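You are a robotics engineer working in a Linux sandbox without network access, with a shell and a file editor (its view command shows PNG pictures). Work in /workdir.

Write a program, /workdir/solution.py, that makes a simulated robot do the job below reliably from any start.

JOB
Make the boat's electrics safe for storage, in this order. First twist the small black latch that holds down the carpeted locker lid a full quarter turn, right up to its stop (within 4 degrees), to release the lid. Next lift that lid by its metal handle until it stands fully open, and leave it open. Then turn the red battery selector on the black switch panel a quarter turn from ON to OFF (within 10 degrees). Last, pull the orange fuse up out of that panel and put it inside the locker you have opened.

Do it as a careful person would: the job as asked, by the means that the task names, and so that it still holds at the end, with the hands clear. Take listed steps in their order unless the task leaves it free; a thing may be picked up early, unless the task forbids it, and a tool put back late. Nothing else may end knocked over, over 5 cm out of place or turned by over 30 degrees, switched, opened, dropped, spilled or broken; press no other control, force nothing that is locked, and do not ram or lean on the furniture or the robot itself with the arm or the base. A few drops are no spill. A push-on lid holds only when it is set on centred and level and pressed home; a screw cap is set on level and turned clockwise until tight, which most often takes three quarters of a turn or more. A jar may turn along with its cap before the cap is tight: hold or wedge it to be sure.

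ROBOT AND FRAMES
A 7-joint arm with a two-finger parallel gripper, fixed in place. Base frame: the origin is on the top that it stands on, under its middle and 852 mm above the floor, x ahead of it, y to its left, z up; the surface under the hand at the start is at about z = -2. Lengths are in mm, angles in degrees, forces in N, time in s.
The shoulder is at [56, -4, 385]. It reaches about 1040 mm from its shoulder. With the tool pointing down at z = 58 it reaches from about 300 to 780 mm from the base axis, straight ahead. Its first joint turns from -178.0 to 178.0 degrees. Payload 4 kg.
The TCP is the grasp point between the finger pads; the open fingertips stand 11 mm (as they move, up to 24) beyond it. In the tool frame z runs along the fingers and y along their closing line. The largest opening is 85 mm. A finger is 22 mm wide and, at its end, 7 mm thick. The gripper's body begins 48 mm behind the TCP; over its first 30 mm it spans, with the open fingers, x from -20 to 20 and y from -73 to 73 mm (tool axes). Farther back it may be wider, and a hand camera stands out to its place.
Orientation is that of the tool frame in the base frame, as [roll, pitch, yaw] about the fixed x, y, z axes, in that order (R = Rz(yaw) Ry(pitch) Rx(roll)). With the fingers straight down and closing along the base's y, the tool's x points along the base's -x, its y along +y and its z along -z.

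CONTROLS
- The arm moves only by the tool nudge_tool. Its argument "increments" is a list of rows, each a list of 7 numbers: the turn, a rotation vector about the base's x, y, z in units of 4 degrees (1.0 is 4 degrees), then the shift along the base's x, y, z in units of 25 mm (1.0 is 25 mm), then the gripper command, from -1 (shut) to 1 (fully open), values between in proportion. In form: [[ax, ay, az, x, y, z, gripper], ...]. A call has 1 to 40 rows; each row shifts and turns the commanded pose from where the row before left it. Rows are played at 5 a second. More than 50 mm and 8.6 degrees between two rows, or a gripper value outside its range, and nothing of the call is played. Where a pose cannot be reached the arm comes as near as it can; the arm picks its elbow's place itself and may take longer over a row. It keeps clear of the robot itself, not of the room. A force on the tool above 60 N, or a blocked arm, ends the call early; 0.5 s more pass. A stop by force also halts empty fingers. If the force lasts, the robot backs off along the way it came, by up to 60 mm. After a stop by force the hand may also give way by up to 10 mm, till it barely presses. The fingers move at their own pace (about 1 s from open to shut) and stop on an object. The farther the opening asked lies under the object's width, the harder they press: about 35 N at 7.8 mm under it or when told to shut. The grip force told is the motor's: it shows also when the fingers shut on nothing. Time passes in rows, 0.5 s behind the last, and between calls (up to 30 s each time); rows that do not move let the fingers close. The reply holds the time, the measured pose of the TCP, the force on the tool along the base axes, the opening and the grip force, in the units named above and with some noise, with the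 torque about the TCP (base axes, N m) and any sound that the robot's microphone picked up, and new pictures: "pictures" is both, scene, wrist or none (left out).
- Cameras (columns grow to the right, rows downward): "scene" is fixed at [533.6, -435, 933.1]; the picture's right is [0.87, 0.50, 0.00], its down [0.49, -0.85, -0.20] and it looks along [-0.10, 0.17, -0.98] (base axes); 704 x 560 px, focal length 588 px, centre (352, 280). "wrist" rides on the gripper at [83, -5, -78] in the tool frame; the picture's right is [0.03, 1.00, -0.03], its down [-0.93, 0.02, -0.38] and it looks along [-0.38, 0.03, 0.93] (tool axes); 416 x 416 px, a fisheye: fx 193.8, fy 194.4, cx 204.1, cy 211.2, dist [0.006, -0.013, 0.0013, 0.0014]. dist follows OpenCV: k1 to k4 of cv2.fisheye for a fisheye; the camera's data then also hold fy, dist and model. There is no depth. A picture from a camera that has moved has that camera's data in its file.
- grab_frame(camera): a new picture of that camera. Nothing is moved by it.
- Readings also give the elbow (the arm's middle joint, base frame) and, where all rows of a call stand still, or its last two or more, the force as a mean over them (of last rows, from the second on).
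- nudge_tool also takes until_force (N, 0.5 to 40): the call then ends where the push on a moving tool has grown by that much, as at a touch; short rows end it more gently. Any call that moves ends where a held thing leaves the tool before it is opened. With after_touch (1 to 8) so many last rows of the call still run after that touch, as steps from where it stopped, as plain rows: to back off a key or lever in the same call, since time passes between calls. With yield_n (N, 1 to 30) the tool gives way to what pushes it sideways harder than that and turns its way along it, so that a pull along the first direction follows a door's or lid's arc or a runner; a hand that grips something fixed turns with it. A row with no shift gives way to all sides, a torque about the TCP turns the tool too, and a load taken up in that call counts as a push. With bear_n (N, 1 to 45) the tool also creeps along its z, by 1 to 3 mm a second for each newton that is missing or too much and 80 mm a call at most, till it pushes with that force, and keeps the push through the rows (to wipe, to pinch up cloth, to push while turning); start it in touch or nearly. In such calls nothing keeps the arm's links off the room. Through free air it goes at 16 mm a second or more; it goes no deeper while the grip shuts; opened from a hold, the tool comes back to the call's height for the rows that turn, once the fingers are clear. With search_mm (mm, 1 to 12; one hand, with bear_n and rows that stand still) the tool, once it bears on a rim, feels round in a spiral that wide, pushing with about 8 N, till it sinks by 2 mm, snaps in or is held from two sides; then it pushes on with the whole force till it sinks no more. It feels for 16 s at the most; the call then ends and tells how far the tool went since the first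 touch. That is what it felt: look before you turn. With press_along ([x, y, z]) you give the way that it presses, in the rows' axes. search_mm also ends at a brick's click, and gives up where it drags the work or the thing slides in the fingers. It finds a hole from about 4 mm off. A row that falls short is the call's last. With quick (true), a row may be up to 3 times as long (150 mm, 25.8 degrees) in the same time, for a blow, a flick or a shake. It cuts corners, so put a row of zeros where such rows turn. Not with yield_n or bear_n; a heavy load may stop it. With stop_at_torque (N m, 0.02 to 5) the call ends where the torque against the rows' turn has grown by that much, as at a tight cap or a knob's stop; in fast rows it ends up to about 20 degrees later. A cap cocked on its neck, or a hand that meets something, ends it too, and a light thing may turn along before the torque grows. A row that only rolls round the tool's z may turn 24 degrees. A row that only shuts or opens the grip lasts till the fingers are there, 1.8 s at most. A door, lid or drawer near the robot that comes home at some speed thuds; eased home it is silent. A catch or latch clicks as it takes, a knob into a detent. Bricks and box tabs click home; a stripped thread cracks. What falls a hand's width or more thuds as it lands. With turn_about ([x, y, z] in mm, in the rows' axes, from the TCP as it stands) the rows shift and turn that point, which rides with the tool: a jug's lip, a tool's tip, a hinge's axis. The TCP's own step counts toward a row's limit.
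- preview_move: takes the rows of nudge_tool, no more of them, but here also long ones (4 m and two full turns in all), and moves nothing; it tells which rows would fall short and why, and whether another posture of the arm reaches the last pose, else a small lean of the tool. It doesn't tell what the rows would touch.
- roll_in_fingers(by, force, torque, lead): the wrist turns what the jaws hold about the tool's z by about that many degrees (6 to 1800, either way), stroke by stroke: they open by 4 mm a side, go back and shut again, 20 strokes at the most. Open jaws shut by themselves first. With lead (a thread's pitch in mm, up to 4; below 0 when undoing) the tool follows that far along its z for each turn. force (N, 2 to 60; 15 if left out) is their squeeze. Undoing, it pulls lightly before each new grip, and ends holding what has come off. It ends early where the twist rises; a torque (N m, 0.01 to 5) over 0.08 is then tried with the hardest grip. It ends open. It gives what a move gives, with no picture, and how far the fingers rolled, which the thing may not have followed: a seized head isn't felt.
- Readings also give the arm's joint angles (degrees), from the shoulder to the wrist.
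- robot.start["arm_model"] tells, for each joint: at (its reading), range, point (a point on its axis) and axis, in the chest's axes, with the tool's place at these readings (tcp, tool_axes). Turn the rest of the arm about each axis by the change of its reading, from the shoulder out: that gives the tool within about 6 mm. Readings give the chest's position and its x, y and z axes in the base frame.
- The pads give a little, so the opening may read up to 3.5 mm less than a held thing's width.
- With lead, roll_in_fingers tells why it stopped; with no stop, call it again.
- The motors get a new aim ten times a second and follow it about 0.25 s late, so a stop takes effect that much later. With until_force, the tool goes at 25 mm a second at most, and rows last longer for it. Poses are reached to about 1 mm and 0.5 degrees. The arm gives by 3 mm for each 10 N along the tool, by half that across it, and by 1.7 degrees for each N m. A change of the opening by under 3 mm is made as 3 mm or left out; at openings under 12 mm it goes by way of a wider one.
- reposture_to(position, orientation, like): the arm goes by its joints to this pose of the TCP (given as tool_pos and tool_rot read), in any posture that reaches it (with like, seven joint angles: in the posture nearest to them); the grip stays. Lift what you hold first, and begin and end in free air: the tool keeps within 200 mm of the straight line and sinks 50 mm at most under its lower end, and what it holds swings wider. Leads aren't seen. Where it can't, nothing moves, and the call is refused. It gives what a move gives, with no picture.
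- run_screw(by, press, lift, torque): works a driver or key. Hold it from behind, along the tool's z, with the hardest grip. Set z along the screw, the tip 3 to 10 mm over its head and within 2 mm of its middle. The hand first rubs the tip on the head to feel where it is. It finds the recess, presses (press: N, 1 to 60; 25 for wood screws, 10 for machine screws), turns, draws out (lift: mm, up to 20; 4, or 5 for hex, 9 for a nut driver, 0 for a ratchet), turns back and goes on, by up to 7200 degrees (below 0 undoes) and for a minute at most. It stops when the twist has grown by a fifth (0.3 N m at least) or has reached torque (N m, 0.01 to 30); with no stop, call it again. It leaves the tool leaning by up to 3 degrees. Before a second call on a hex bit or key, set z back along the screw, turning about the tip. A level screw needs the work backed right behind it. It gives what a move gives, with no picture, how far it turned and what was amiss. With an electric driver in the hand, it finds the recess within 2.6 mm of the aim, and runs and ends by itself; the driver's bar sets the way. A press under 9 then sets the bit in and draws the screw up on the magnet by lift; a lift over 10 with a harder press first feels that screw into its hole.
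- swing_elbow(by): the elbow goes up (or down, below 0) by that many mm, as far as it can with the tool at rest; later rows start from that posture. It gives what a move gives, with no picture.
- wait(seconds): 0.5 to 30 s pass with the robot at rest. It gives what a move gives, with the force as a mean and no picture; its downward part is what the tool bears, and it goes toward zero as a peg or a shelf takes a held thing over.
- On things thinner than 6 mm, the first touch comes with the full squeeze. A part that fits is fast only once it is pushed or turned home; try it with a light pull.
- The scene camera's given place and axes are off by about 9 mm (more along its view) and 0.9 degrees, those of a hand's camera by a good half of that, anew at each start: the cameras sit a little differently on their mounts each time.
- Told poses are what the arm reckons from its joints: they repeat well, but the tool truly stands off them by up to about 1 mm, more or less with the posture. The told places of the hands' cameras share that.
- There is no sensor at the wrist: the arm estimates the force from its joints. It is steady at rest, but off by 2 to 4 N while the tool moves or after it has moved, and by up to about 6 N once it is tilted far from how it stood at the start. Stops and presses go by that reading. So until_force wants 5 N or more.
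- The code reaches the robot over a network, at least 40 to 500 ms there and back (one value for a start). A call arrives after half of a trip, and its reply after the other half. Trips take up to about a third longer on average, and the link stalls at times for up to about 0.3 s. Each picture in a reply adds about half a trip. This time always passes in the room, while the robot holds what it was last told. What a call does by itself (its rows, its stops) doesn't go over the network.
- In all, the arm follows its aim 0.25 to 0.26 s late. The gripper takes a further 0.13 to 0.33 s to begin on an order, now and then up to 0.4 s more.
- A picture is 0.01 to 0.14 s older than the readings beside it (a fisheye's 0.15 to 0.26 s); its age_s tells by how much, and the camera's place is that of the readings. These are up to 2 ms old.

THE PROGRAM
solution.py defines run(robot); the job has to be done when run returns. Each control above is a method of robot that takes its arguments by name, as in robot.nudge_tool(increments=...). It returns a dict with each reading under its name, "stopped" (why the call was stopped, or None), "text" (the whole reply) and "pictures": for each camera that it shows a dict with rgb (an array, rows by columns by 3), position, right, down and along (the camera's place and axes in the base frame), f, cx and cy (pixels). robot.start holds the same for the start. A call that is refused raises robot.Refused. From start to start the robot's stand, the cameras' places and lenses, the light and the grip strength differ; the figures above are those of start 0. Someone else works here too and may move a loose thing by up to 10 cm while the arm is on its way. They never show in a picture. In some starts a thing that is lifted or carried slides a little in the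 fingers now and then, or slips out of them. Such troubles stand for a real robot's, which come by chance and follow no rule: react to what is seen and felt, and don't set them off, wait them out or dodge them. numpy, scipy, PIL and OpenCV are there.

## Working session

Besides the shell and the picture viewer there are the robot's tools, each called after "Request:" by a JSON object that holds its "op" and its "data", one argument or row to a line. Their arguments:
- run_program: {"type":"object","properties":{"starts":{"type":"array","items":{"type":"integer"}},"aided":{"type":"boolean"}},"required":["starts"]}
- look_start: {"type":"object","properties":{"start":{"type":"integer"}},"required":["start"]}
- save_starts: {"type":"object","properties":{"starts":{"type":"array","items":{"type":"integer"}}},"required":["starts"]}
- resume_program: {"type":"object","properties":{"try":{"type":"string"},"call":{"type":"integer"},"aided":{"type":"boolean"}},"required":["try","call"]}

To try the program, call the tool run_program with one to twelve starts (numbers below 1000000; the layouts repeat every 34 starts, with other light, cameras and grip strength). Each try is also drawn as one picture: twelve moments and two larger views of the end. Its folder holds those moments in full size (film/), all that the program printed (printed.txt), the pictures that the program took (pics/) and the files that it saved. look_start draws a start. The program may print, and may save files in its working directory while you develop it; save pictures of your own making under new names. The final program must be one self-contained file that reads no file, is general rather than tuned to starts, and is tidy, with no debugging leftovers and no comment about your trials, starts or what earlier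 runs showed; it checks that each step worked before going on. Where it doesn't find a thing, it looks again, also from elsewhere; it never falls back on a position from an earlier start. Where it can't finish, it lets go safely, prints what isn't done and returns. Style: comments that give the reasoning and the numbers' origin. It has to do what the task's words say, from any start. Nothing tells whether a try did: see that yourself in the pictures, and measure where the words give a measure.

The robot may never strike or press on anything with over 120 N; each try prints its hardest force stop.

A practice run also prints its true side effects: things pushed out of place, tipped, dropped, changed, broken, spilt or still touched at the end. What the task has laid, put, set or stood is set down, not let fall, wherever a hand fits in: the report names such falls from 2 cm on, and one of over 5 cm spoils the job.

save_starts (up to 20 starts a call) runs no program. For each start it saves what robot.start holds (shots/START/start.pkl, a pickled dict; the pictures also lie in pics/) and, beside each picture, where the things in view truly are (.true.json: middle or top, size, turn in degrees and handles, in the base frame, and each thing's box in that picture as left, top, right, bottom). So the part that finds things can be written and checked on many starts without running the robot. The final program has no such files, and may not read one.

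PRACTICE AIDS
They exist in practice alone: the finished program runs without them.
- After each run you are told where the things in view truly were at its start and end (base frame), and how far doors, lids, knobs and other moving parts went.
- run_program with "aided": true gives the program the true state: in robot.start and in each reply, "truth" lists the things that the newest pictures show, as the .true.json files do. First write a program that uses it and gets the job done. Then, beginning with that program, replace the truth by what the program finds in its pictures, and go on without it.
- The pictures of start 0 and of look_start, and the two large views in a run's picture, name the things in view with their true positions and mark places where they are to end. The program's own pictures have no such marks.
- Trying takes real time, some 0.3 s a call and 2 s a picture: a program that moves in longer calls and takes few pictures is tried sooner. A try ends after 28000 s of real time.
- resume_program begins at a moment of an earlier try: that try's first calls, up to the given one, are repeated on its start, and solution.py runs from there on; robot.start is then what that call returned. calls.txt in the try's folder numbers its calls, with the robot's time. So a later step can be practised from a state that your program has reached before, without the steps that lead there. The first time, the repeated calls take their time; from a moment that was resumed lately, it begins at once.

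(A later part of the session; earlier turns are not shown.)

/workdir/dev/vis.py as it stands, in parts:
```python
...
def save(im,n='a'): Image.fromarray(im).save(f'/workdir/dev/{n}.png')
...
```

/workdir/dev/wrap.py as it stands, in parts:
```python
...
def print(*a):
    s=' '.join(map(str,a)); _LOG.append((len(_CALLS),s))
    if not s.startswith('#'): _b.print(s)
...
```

Request:
{"op": "run_program", "data": {
  "starts": [859994,643494,203405,140832,495154,133527,227142,557172,959703,514117,816664,912795]
}}

```text
start 859994: the program ran to its end; ended at 240 s after 145 calls; force stops 0; side effects: none; picture: runs/032_start859994/film.png
truly, at the start (base frame, mm): locker latch middle [431.0, -302.0, 13.0], turned to 0.0 degrees (shut 0.0, open 90.0); deck locker lid middle [566.0, -329.0, -5.0], turned to -0.0 degrees (shut 0.0, open 100.0); battery switch middle [492.0, -126.0, 24.0], turned to 90.0 degrees (shut 0.0, open 90.0); orange fuse middle [399.0, 1.0, 28.0], turned 133.0 degrees
truly, at the end (base frame, mm): locker latch middle [431.0, -290.0, 13.0], turned to 90.0 degrees (shut 0.0, open 90.0); deck locker lid middle [650.0, -419.0, 112.0], turned to 100.0 degrees (shut 0.0, open 100.0); battery switch middle [492.0, -126.0, 24.0], turned to -0.0 degrees (shut 0.0, open 90.0); orange fuse middle [532.0, -362.0, -154.0], turned 70.0 degrees; lidded deck locker top [566.0, -330.0, -166.0], turned 133.0 degrees; locker lamp switch middle [461.0, -56.0, 31.0], turned to -0.0 degrees (shut 0.0, open 36.0); stern lamp switch middle [430.0, -23.0, 31.0], turned to -0.0 degrees (shut 0.0, open 36.0)
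truly, parts that move: locker latch turns from 0 (shut) to 90 (open) degrees: 0 at the start, 0 to 90 on the way, 90 at the end; deck locker lid turns from 0 (shut) to 100 (open) degrees: -0 at the start, -0 to 100 on the way, 100 at the end; battery switch turns from 0 (shut) to 90 (open) degrees: 90 at the start, 0 to 90 on the way, -0 at the end; locker lamp switch turns from 0 (shut) to 36 (open) degrees: -0 at the start, -0 to -0 on the way, -0 at the end; stern lamp switch turns from 0 (shut) to 36 (open) degrees: -0 at the start, -0 to -0 on the way, -0 at the end; rivet setter lever turns from 0 (shut) to 45 (open) degrees: -0 at the start, -0 to -0 on the way, -0 at the end
Done: latch released, lid open, battery off, fuse in the locker.

start 643494: the program ran to its end; ended at 198 s after 117 calls; force stops 0; side effects: none; picture: runs/032_start643494/film.png
truly, at the start (base frame, mm): locker latch middle [478.0, -327.0, 9.0], turned to 0.0 degrees (shut 0.0, open 90.0); deck locker lid middle [614.0, -347.0, -9.0], turned to -0.0 degrees (shut 0.0, open 100.0); battery switch middle [531.0, -148.0, 20.0], turned to 90.0 degrees (shut 0.0, open 90.0); orange fuse middle [433.0, -25.0, 24.0], turned 136.0 degrees; locker lamp switch middle [497.0, -79.0, 27.0], turned to -0.0 degrees (shut 0.0, open 36.0); stern lamp switch middle [465.0, -48.0, 27.0], turned to -0.0 degrees (shut 0.0, open 36.0); rivet setter lever middle [212.0, 74.0, 165.0], turned to -0.0 degrees (shut 0.0, open 45.0)
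truly, at the end (base frame, mm): locker latch middle [478.0, -314.0, 9.0], turned to 90.0 degrees (shut 0.0, open 90.0); deck locker lid middle [702.0, -433.0, 108.0], turned to 100.0 degrees (shut 0.0, open 100.0); battery switch middle [531.0, -148.0, 20.0], turned to -0.0 degrees (shut 0.0, open 90.0); orange fuse middle [582.0, -381.0, -158.0], turned -134.0 degrees; lidded deck locker top [615.0, -348.0, -170.0], turned 136.0 degrees; locker lamp switch middle [497.0, -79.0, 27.0], turned to -0.0 degrees (shut 0.0, open 36.0); stern lamp switch middle [465.0, -48.0, 27.0], turned to -0.0 degrees (shut 0.0, open 36.0)
truly, parts that move: locker latch turns from 0 (shut) to 90 (open) degrees: 0 at the start, 0 to 90 on the way, 90 at the end; deck locker lid turns from 0 (shut) to 100 (open) degrees: -0 at the start, -0 to 100 on the way, 100 at the end; battery switch turns from 0 (shut) to 90 (open) degrees: 90 at the start, -0 to 90 on the way, -0 at the end; locker lamp switch turns from 0 (shut) to 36 (open) degrees: -0 at the start, -0 to -0 on the way, -0 at the end; stern lamp switch turns from 0 (shut) to 36 (open) degrees: -0 at the start, -0 to -0 on the way, -0 at the end; rivet setter lever turns from 0 (shut) to 45 (open) degrees: -0 at the start, -0 to -0 on the way, -0 at the end
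Done: latch released, lid open, battery off, fuse in the locker.

start 203405: the program ran to its end; ended at 237 s after 144 calls; force stops 0; side effects: none; picture: runs/032_start203405/film.png
truly, at the start (base frame, mm): locker latch middle [370.0, 453.0, 9.0], turned to 0.0 degrees (shut 0.0, open 90.0); deck locker lid middle [408.0, 585.0, -8.0], turned to -0.0 degrees (shut 0.0, open 100.0); battery switch middle [200.0, 528.0, 20.0], turned to 90.0 degrees (shut 0.0, open 90.0); orange fuse middle [65.0, 447.0, 25.0], turned -142.0 degrees
truly, at the end (base frame, mm): locker latch middle [358.0, 454.0, 9.0], turned to 90.0 degrees (shut 0.0, open 90.0); deck locker lid middle [504.0, 662.0, 108.0], turned to 100.0 degrees (shut 0.0, open 100.0); battery switch middle [200.0, 528.0, 20.0], turned to -0.0 degrees (shut 0.0, open 90.0); orange fuse middle [441.0, 545.0, -162.0], turned 39.0 degrees; lidded deck locker top [409.0, 586.0, -170.0], turned -142.0 degrees; locker lamp switch middle [127.0, 503.0, 28.0], turned to -0.0 degrees (shut 0.0, open 36.0); stern lamp switch middle [92.0, 475.0, 28.0], turned to -0.0 degrees (shut 0.0, open 36.0)
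truly, parts that move: locker latch turns from 0 (shut) to 90 (open) degrees: 0 at the start, 0 to 90 on the way, 90 at the end; deck locker lid turns from 0 (shut) to 100 (open) degrees: -0 at the start, -0 to 100 on the way, 100 at the end; battery switch turns from 0 (shut) to 90 (open) degrees: 90 at the start, -0 to 90 on the way, -0 at the end; locker lamp switch turns from 0 (shut) to 36 (open) degrees: -0 at the start, -0 to -0 on the way, -0 at the end; stern lamp switch turns from 0 (shut) to 36 (open) degrees: -0 at the start, -0 to -0 on the way, -0 at the end; rivet setter lever turns from 0 (shut) to 45 (open) degrees: -0 at the start, -0 to -0 on the way, -0 at the end
Done: latch released, lid open, battery off, fuse in the locker.

start 140832: the program ran to its end; ended at 189 s after 117 calls; force stops 0; side effects: none; picture: runs/032_start140832/film.png
truly, at the start (base frame, mm): locker latch middle [311.0, 447.0, 15.0], turned to 0.0 degrees (shut 0.0, open 90.0); deck locker lid middle [342.0, 581.0, -2.0], turned to -0.0 degrees (shut 0.0, open 100.0); battery switch middle [137.0, 514.0, 26.0], turned to 90.0 degrees (shut 0.0, open 90.0); orange fuse middle [6.0, 426.0, 30.0], turned -139.0 degrees; locker lamp switch middle [66.0, 485.0, 34.0], turned to -0.0 degrees (shut 0.0, open 36.0); stern lamp switch middle [32.0, 455.0, 34.0], turned to -0.0 degrees (shut 0.0, open 36.0)
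truly, at the end (base frame, mm): locker latch middle [298.0, 448.0, 15.0], turned to 90.0 degrees (shut 0.0, open 90.0); deck locker lid middle [434.0, 663.0, 114.0], turned to 100.0 degrees (shut 0.0, open 100.0); battery switch middle [137.0, 514.0, 26.0], turned to -0.0 degrees (shut 0.0, open 90.0); orange fuse middle [372.0, 547.0, -152.0], turned -48.0 degrees; lidded deck locker top [343.0, 582.0, -164.0], turned -139.0 degrees; locker lamp switch middle [66.0, 485.0, 34.0], turned to -0.0 degrees (shut 0.0, open 36.0); stern lamp switch middle [32.0, 455.0, 34.0], turned to -0.0 degrees (shut 0.0, open 36.0)
truly, parts that move: locker latch turns from 0 (shut) to 90 (open) degrees: 0 at the start, 0 to 90 on the way, 90 at the end; deck locker lid turns from 0 (shut) to 100 (open) degrees: -0 at the start, -0 to 100 on the way, 100 at the end; battery switch turns from 0 (shut) to 90 (open) degrees: 90 at the start, -0 to 90 on the way, -0 at the end; locker lamp switch turns from 0 (shut) to 36 (open) degrees: -0 at the start, -0 to -0 on the way, -0 at the end; stern lamp switch turns from 0 (shut) to 36 (open) degrees: -0 at the start, -0 to -0 on the way, -0 at the end; rivet setter lever turns from 0 (shut) to 45 (open) degrees: -0 at the start, -0 to -0 on the way, -0 at the end
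Done: latch released, lid open, battery off, fuse in the locker.

start 495154: the program ran to its end; ended at 188 s after 117 calls; force stops 0; side effects: none; picture: runs/032_start495154/film.png
truly, at the start (base frame, mm): locker latch middle [324.0, 430.0, 12.0], turned to 0.0 degrees (shut 0.0, open 90.0); deck locker lid middle [361.0, 563.0, -5.0], turned to -0.0 degrees (shut 0.0, open 100.0); battery switch middle [153.0, 504.0, 23.0], turned to 90.0 degrees (shut 0.0, open 90.0); orange fuse middle [19.0, 421.0, 27.0], turned -141.0 degrees; locker lamp switch middle [81.0, 478.0, 31.0], turned to -0.0 degrees (shut 0.0, open 36.0); stern lamp switch middle [46.0, 450.0, 31.0], turned to -0.0 degrees (shut 0.0, open 36.0); rivet setter lever middle [-104.0, 213.0, 168.0], turned to -0.0 degrees (shut 0.0, open 45.0)
truly, at the end (base frame, mm): locker latch middle [312.0, 432.0, 12.0], turned to 90.0 degrees (shut 0.0, open 90.0); deck locker lid middle [456.0, 641.0, 111.0], turned to 100.0 degrees (shut 0.0, open 100.0); battery switch middle [153.0, 504.0, 23.0], turned to -0.0 degrees (shut 0.0, open 90.0); orange fuse middle [390.0, 527.0, -155.0], turned -51.0 degrees; lidded deck locker top [362.0, 564.0, -167.0], turned -141.0 degrees; locker lamp switch middle [81.0, 478.0, 31.0], turned to -0.0 degrees (shut 0.0, open 36.0); stern lamp switch middle [46.0, 450.0, 31.0], turned to -0.0 degrees (shut 0.0, open 36.0)
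truly, parts that move: locker latch turns from 0 (shut) to 90 (open) degrees: 0 at the start, 0 to 90 on the way, 90 at the end; deck locker lid turns from 0 (shut) to 100 (open) degrees: -0 at the start, -0 to 100 on the way, 100 at the end; battery switch turns from 0 (shut) to 90 (open) degrees: 90 at the start, -0 to 90 on the way, -0 at the end; locker lamp switch turns from 0 (shut) to 36 (open) degrees: -0 at the start, -0 to -0 on the way, -0 at the end; stern lamp switch turns from 0 (shut) to 36 (open) degrees: -0 at the start, -0 to -0 on the way, -0 at the end; rivet setter lever turns from 0 (shut) to 45 (open) degrees: -0 at the start, -0 to -0 on the way, -0 at the end
Done: latch released, lid open, battery off, fuse in the locker.

start 133527: the program ran to its end; ended at 202 s after 116 calls; force stops 0; side effects: none; picture: runs/032_start133527/film.png
truly, at the start (base frame, mm): locker latch middle [355.0, 479.0, 14.0], turned to 0.0 degrees (shut 0.0, open 90.0); deck locker lid middle [389.0, 613.0, -4.0], turned to -0.0 degrees (shut 0.0, open 100.0); battery switch middle [182.0, 550.0, 25.0], turned to 90.0 degrees (shut 0.0, open 90.0); orange fuse middle [50.0, 464.0, 29.0], turned -140.0 degrees; rivet setter lever middle [-69.0, 254.0, 170.0], turned to -0.0 degrees (shut 0.0, open 45.0); stern lamp switch middle [77.0, 494.0, 32.0], turned to -0.0 degrees (shut 0.0, open 36.0); locker lamp switch middle [111.0, 523.0, 32.0], turned to -0.0 degrees (shut 0.0, open 36.0); mandrel tray middle [-130.0, 308.0, 26.0], turned -143.0 degrees
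truly, at the end (base frame, mm): locker latch middle [343.0, 480.0, 14.0], turned to 90.0 degrees (shut 0.0, open 90.0); deck locker lid middle [483.0, 692.0, 112.0], turned to 100.0 degrees (shut 0.0, open 100.0); battery switch middle [182.0, 550.0, 25.0], turned to -0.0 degrees (shut 0.0, open 90.0); orange fuse middle [417.0, 578.0, -154.0], turned -50.0 degrees; lidded deck locker top [390.0, 613.0, -166.0], turned -140.0 degrees; locker lamp switch middle [111.0, 523.0, 32.0], turned to -0.0 degrees (shut 0.0, open 36.0); stern lamp switch middle [77.0, 494.0, 32.0], turned to -0.0 degrees (shut 0.0, open 36.0)
truly, parts that move: locker latch turns from 0 (shut) to 90 (open) degrees: 0 at the start, 0 to 90 on the way, 90 at the end; deck locker lid turns from 0 (shut) to 100 (open) degrees: -0 at the start, -0 to 100 on the way, 100 at the end; battery switch turns from 0 (shut) to 90 (open) degrees: 90 at the start, -0 to 90 on the way, -0 at the end; rivet setter lever turns from 0 (shut) to 45 (open) degrees: -0 at the start, -0 to -0 on the way, -0 at the end; stern lamp switch turns from 0 (shut) to 36 (open) degrees: -0 at the start, -0 to -0 on the way, -0 at the end; locker lamp switch turns from 0 (shut) to 36 (open) degrees: -0 at the start, -0 to -0 on the way, -0 at the end
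Done: latch released, lid open, battery off, fuse in the locker.

start 227142: the program ran to its end; ended at 198 s after 117 calls; force stops 0; side effects: none; picture: runs/032_start227142/film.png
truly, at the start (base frame, mm): locker latch middle [532.0, 187.0, 8.0], turned to 0.0 degrees (shut 0.0, open 90.0); deck locker lid middle [638.0, 275.0, -10.0], turned to -0.0 degrees (shut 0.0, open 100.0); battery switch middle [434.0, 345.0, 19.0], turned to 90.0 degrees (shut 0.0, open 90.0); orange fuse middle [277.0, 354.0, 23.0], turned -176.0 degrees; rivet setter lever middle [57.0, 255.0, 164.0], turned to -0.0 degrees (shut 0.0, open 45.0); mandrel tray middle [48.0, 330.0, 21.0], turned -163.0 degrees; stern lamp switch middle [316.0, 363.0, 26.0], turned to -0.0 degrees (shut 0.0, open 36.0); locker lamp switch middle [360.0, 366.0, 26.0], turned to -0.0 degrees (shut 0.0, open 36.0)
truly, at the end (base frame, mm): locker latch middle [523.0, 195.0, 8.0], turned to 90.0 degrees (shut 0.0, open 90.0); deck locker lid middle [761.0, 283.0, 107.0], turned to 100.0 degrees (shut 0.0, open 100.0); battery switch middle [434.0, 345.0, 19.0], turned to -0.0 degrees (shut 0.0, open 90.0); orange fuse middle [641.0, 230.0, -159.0], turned -86.0 degrees; lidded deck locker top [639.0, 275.0, -171.0], turned -176.0 degrees; locker lamp switch middle [360.0, 366.0, 26.0], turned to -0.0 degrees (shut 0.0, open 36.0); stern lamp switch middle [316.0, 363.0, 26.0], turned to -0.0 degrees (shut 0.0, open 36.0)
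truly, parts that move: locker latch turns from 0 (shut) to 90 (open) degrees: 0 at the start, 0 to 90 on the way, 90 at the end; deck locker lid turns from 0 (shut) to 100 (open) degrees: -0 at the start, -0 to 100 on the way, 100 at the end; battery switch turns from 0 (shut) to 90 (open) degrees: 90 at the start, -0 to 90 on the way, -0 at the end; rivet setter lever turns from 0 (shut) to 45 (open) degrees: -0 at the start, -0 to -0 on the way, -0 at the end; stern lamp switch turns from 0 (shut) to 36 (open) degrees: -0 at the start, -0 to -0 on the way, -0 at the end; locker lamp switch turns from 0 (shut) to 36 (open) degrees: -0 at the start, -0 to -0 on the way, -0 at the end
Done: latch released, lid open, battery off, fuse in the locker.

start 557172: the program ran to its end; ended at 219 s after 115 calls; force stops 0; side effects: none; picture: runs/032_start557172/film.png
truly, at the start (base frame, mm): locker latch middle [543.0, 184.0, 6.0], turned to 0.0 degrees (shut 0.0, open 90.0); deck locker lid middle [650.0, 271.0, -11.0], turned to -0.0 degrees (shut 0.0, open 100.0); battery switch middle [447.0, 343.0, 17.0], turned to 90.0 degrees (shut 0.0, open 90.0); orange fuse middle [290.0, 354.0, 22.0], turned -177.0 degrees; rivet setter lever middle [68.0, 257.0, 163.0], turned to -0.0 degrees (shut 0.0, open 45.0); stern lamp switch middle [328.0, 362.0, 25.0], turned to -0.0 degrees (shut 0.0, open 36.0); locker lamp switch middle [373.0, 364.0, 25.0], turned to -0.0 degrees (shut 0.0, open 36.0); mandrel tray middle [62.0, 320.0, 19.0], turned -177.0 degrees
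truly, at the end (base frame, mm): locker latch middle [534.0, 192.0, 6.0], turned to 90.0 degrees (shut 0.0, open 90.0); deck locker lid middle [773.0, 278.0, 105.0], turned to 100.0 degrees (shut 0.0, open 100.0); battery switch middle [447.0, 343.0, 17.0], turned to 0.0 degrees (shut 0.0, open 90.0); orange fuse middle [653.0, 223.0, -161.0], turned -87.0 degrees; lidded deck locker top [651.0, 270.0, -173.0], turned -177.0 degrees; locker lamp switch middle [373.0, 364.0, 25.0], turned to -0.0 degrees (shut 0.0, open 36.0); stern lamp switch middle [328.0, 362.0, 25.0], turned to -0.0 degrees (shut 0.0, open 36.0)
truly, parts that move: locker latch turns from 0 (shut) to 90 (open) degrees: 0 at the start, 0 to 90 on the way, 90 at the end; deck locker lid turns from 0 (shut) to 100 (open) degrees: -0 at the start, -0 to 100 on the way, 100 at the end; battery switch turns from 0 (shut) to 90 (open) degrees: 90 at the start, -0 to 90 on the way, 0 at the end; rivet setter lever turns from 0 (shut) to 45 (open) degrees: -0 at the start, -0 to -0 on the way, -0 at the end; stern lamp switch turns from 0 (shut) to 36 (open) degrees: -0 at the start, -0 to -0 on the way, -0 at the end; locker lamp switch turns from 0 (shut) to 36 (open) degrees: -0 at the start, -0 to -0 on the way, -0 at the end
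Done: latch released, lid open, battery off, fuse in the locker.

start 959703: the program ran to its end; ended at 199 s after 117 calls; force stops 0; side effects: none; picture: runs/032_start959703/film.png
truly, at the start (base frame, mm): locker latch middle [545.0, 185.0, 9.0], turned to 0.0 degrees (shut 0.0, open 90.0); deck locker lid middle [647.0, 277.0, -9.0], turned to -0.0 degrees (shut 0.0, open 100.0); battery switch middle [441.0, 339.0, 20.0], turned to 90.0 degrees (shut 0.0, open 90.0); orange fuse middle [284.0, 342.0, 24.0], turned -174.0 degrees; rivet setter lever middle [67.0, 234.0, 165.0], turned to -0.0 degrees (shut 0.0, open 45.0); stern lamp switch middle [322.0, 352.0, 27.0], turned to -0.0 degrees (shut 0.0, open 36.0); locker lamp switch middle [367.0, 357.0, 27.0], turned to -0.0 degrees (shut 0.0, open 36.0)
truly, at the end (base frame, mm): locker latch middle [535.0, 192.0, 9.0], turned to 90.0 degrees (shut 0.0, open 90.0); deck locker lid middle [770.0, 290.0, 108.0], turned to 100.0 degrees (shut 0.0, open 100.0); battery switch middle [441.0, 339.0, 20.0], turned to -0.0 degrees (shut 0.0, open 90.0); orange fuse middle [653.0, 231.0, -158.0], turned -84.0 degrees; lidded deck locker top [649.0, 276.0, -170.0], turned -174.0 degrees; locker lamp switch middle [367.0, 357.0, 27.0], turned to -0.0 degrees (shut 0.0, open 36.0); stern lamp switch middle [322.0, 352.0, 27.0], turned to -0.0 degrees (shut 0.0, open 36.0)
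truly, parts that move: locker latch turns from 0 (shut) to 90 (open) degrees: 0 at the start, 0 to 90 on the way, 90 at the end; deck locker lid turns from 0 (shut) to 100 (open) degrees: -0 at the start, -0 to 100 on the way, 100 at the end; battery switch turns from 0 (shut) to 90 (open) degrees: 90 at the start, -0 to 90 on the way, -0 at the end; rivet setter lever turns from 0 (shut) to 45 (open) degrees: -0 at the start, -0 to -0 on the way, -0 at the end; stern lamp switch turns from 0 (shut) to 36 (open) degrees: -0 at the start, -0 to -0 on the way, -0 at the end; locker lamp switch turns from 0 (shut) to 36 (open) degrees: -0 at the start, -0 to -0 on the way, -0 at the end
Done: latch released, lid open, battery off, fuse in the locker.

start 514117: the program ran to its end; ended at 208 s after 117 calls; force stops 0; side effects: none; picture: runs/032_start514117/film.png
truly, at the start (base frame, mm): locker latch middle [455.0, -286.0, 9.0], turned to 0.0 degrees (shut 0.0, open 90.0); deck locker lid middle [590.0, -312.0, -9.0], turned to -0.0 degrees (shut 0.0, open 100.0); battery switch middle [516.0, -109.0, 20.0], turned to 90.0 degrees (shut 0.0, open 90.0); orange fuse middle [424.0, 18.0, 24.0], turned 133.0 degrees; locker lamp switch middle [486.0, -40.0, 27.0], turned to -0.0 degrees (shut 0.0, open 36.0); stern lamp switch middle [455.0, -7.0, 27.0], turned to -0.0 degrees (shut 0.0, open 36.0); rivet setter lever middle [208.0, 126.0, 165.0], turned to -0.0 degrees (shut 0.0, open 45.0)
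truly, at the end (base frame, mm): locker latch middle [456.0, -273.0, 9.0], turned to 90.0 degrees (shut 0.0, open 90.0); deck locker lid middle [675.0, -402.0, 108.0], turned to 100.0 degrees (shut 0.0, open 100.0); battery switch middle [516.0, -109.0, 20.0], turned to -0.0 degrees (shut 0.0, open 90.0); orange fuse middle [557.0, -343.0, -158.0], turned -137.0 degrees; lidded deck locker top [591.0, -314.0, -170.0], turned 133.0 degrees; locker lamp switch middle [486.0, -40.0, 27.0], turned to -0.0 degrees (shut 0.0, open 36.0); stern lamp switch middle [455.0, -7.0, 27.0], turned to -0.0 degrees (shut 0.0, open 36.0)
truly, parts that move: locker latch turns from 0 (shut) to 90 (open) degrees: 0 at the start, 0 to 90 on the way, 90 at the end; deck locker lid turns from 0 (shut) to 100 (open) degrees: -0 at the start, -0 to 100 on the way, 100 at the end; battery switch turns from 0 (shut) to 90 (open) degrees: 90 at the start, -0 to 90 on the way, -0 at the end; locker lamp switch turns from 0 (shut) to 36 (open) degrees: -0 at the start, -0 to -0 on the way, -0 at the end; stern lamp switch turns from 0 (shut) to 36 (open) degrees: -0 at the start, -0 to -0 on the way, -0 at the end; rivet setter lever turns from 0 (shut) to 45 (open) degrees: -0 at the start, -0 to -0 on the way, -0 at the end
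Done: latch released, lid open, battery off, fuse in the locker.

start 816664: the program ran to its end; ended at 214 s after 117 calls; force stops 0; side effects: none; picture: runs/032_start816664/film.png
truly, at the start (base frame, mm): locker latch middle [300.0, 484.0, 9.0], turned to 0.0 degrees (shut 0.0, open 90.0); deck locker lid middle [320.0, 621.0, -9.0], turned to -0.0 degrees (shut 0.0, open 100.0); battery switch middle [121.0, 536.0, 20.0], turned to 90.0 degrees (shut 0.0, open 90.0); orange fuse middle [-1.0, 438.0, 24.0], turned -134.0 degrees; locker lamp switch middle [53.0, 502.0, 27.0], turned to -0.0 degrees (shut 0.0, open 36.0); stern lamp switch middle [22.0, 470.0, 27.0], turned to -0.0 degrees (shut 0.0, open 36.0); rivet setter lever middle [-98.0, 216.0, 165.0], turned to -0.0 degrees (shut 0.0, open 45.0)
truly, at the end (base frame, mm): locker latch middle [288.0, 484.0, 9.0], turned to 90.0 degrees (shut 0.0, open 90.0); deck locker lid middle [406.0, 709.0, 108.0], turned to 100.0 degrees (shut 0.0, open 100.0); battery switch middle [121.0, 536.0, 20.0], turned to -0.0 degrees (shut 0.0, open 90.0); orange fuse middle [353.0, 589.0, -158.0], turned -44.0 degrees; lidded deck locker top [321.0, 621.0, -170.0], turned -134.0 degrees; locker lamp switch middle [53.0, 502.0, 27.0], turned to -0.0 degrees (shut 0.0, open 36.0); stern lamp switch middle [22.0, 470.0, 27.0], turned to -0.0 degrees (shut 0.0, open 36.0)
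truly, parts that move: locker latch turns from 0 (shut) to 90 (open) degrees: 0 at the start, 0 to 90 on the way, 90 at the end; deck locker lid turns from 0 (shut) to 100 (open) degrees: -0 at the start, -0 to 100 on the way, 100 at the end; battery switch turns from 0 (shut) to 90 (open) degrees: 90 at the start, -0 to 90 on the way, -0 at the end; locker lamp switch turns from 0 (shut) to 36 (open) degrees: -0 at the start, -0 to -0 on the way, -0 at the end; stern lamp switch turns from 0 (shut) to 36 (open) degrees: -0 at the start, -0 to -0 on the way, -0 at the end; rivet setter lever turns from 0 (shut) to 45 (open) degrees: -0 at the start, -0 to -0 on the way, -0 at the end
Done: latch released, lid open, battery off, fuse in the locker.

start 912795: the program ran to its end; ended at 197 s after 117 calls; force stops 0; side effects: none; picture: runs/032_start912795/film.png
truly, at the start (base frame, mm): locker latch middle [510.0, 178.0, 14.0], turned to 0.0 degrees (shut 0.0, open 90.0); deck locker lid middle [615.0, 266.0, -3.0], turned to -0.0 degrees (shut 0.0, open 100.0); battery switch middle [411.0, 335.0, 25.0], turned to 90.0 degrees (shut 0.0, open 90.0); orange fuse middle [254.0, 343.0, 29.0], turned -176.0 degrees
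truly, at the end (base frame, mm): locker latch middle [501.0, 186.0, 14.0], turned to 90.0 degrees (shut 0.0, open 90.0); deck locker lid middle [738.0, 276.0, 113.0], turned to 100.0 degrees (shut 0.0, open 100.0); battery switch middle [411.0, 335.0, 25.0], turned to -0.0 degrees (shut 0.0, open 90.0); orange fuse middle [620.0, 221.0, -153.0], turned -86.0 degrees; lidded deck locker top [617.0, 266.0, -165.0], turned -176.0 degrees; locker lamp switch middle [337.0, 355.0, 33.0], turned to -0.0 degrees (shut 0.0, open 36.0); stern lamp switch middle [292.0, 352.0, 33.0], turned to -0.0 degrees (shut 0.0, open 36.0)
truly, parts that move: locker latch turns from 0 (shut) to 90 (open) degrees: 0 at the start, 0 to 90 on the way, 90 at the end; deck locker lid turns from 0 (shut) to 100 (open) degrees: -0 at the start, -0 to 100 on the way, 100 at the end; battery switch turns from 0 (shut) to 90 (open) degrees: 90 at the start, -0 to 90 on the way, -0 at the end; locker lamp switch turns from 0 (shut) to 36 (open) degrees: -0 at the start, -0 to -0 on the way, -0 at the end; stern lamp switch turns from 0 (shut) to 36 (open) degrees: -0 at the start, -0 to -0 on the way, -0 at the end; rivet setter lever turns from 0 (shut) to 45 (open) degrees: -0 at the start, -0 to -0 on the way, -0 at the end
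Done: latch released, lid open, battery off, fuse in the locker.
```

```bash
cd /workdir; cat > dev/fusepics.py <<'E'
import sys,glob
from PIL import Image
runs=sys.argv[1:]
im=Image.new('RGB',(300*5,300*len(runs)))
for r,run in enumerate(runs):
    f=sorted(glob.glob(f'/workdir/runs/{run}/pics/*_wrist.png'))
    f=f[::-1][::2][:5][::-1]; print(run,[x.split('/')[-1][:3] for x in f])
    for i,k in enumerate(f): im.paste(Image.open(k).resize((300,300)),(300*i,300*r))
im.save('/workdir/dev/a.png')
E
python dev/fusepics.py 032_start859994 032_start203405
```

```text
032_start859994 ['106', '113', '137', '144', '175']
032_start203405 ['106', '112', '137', '143', '174']
```

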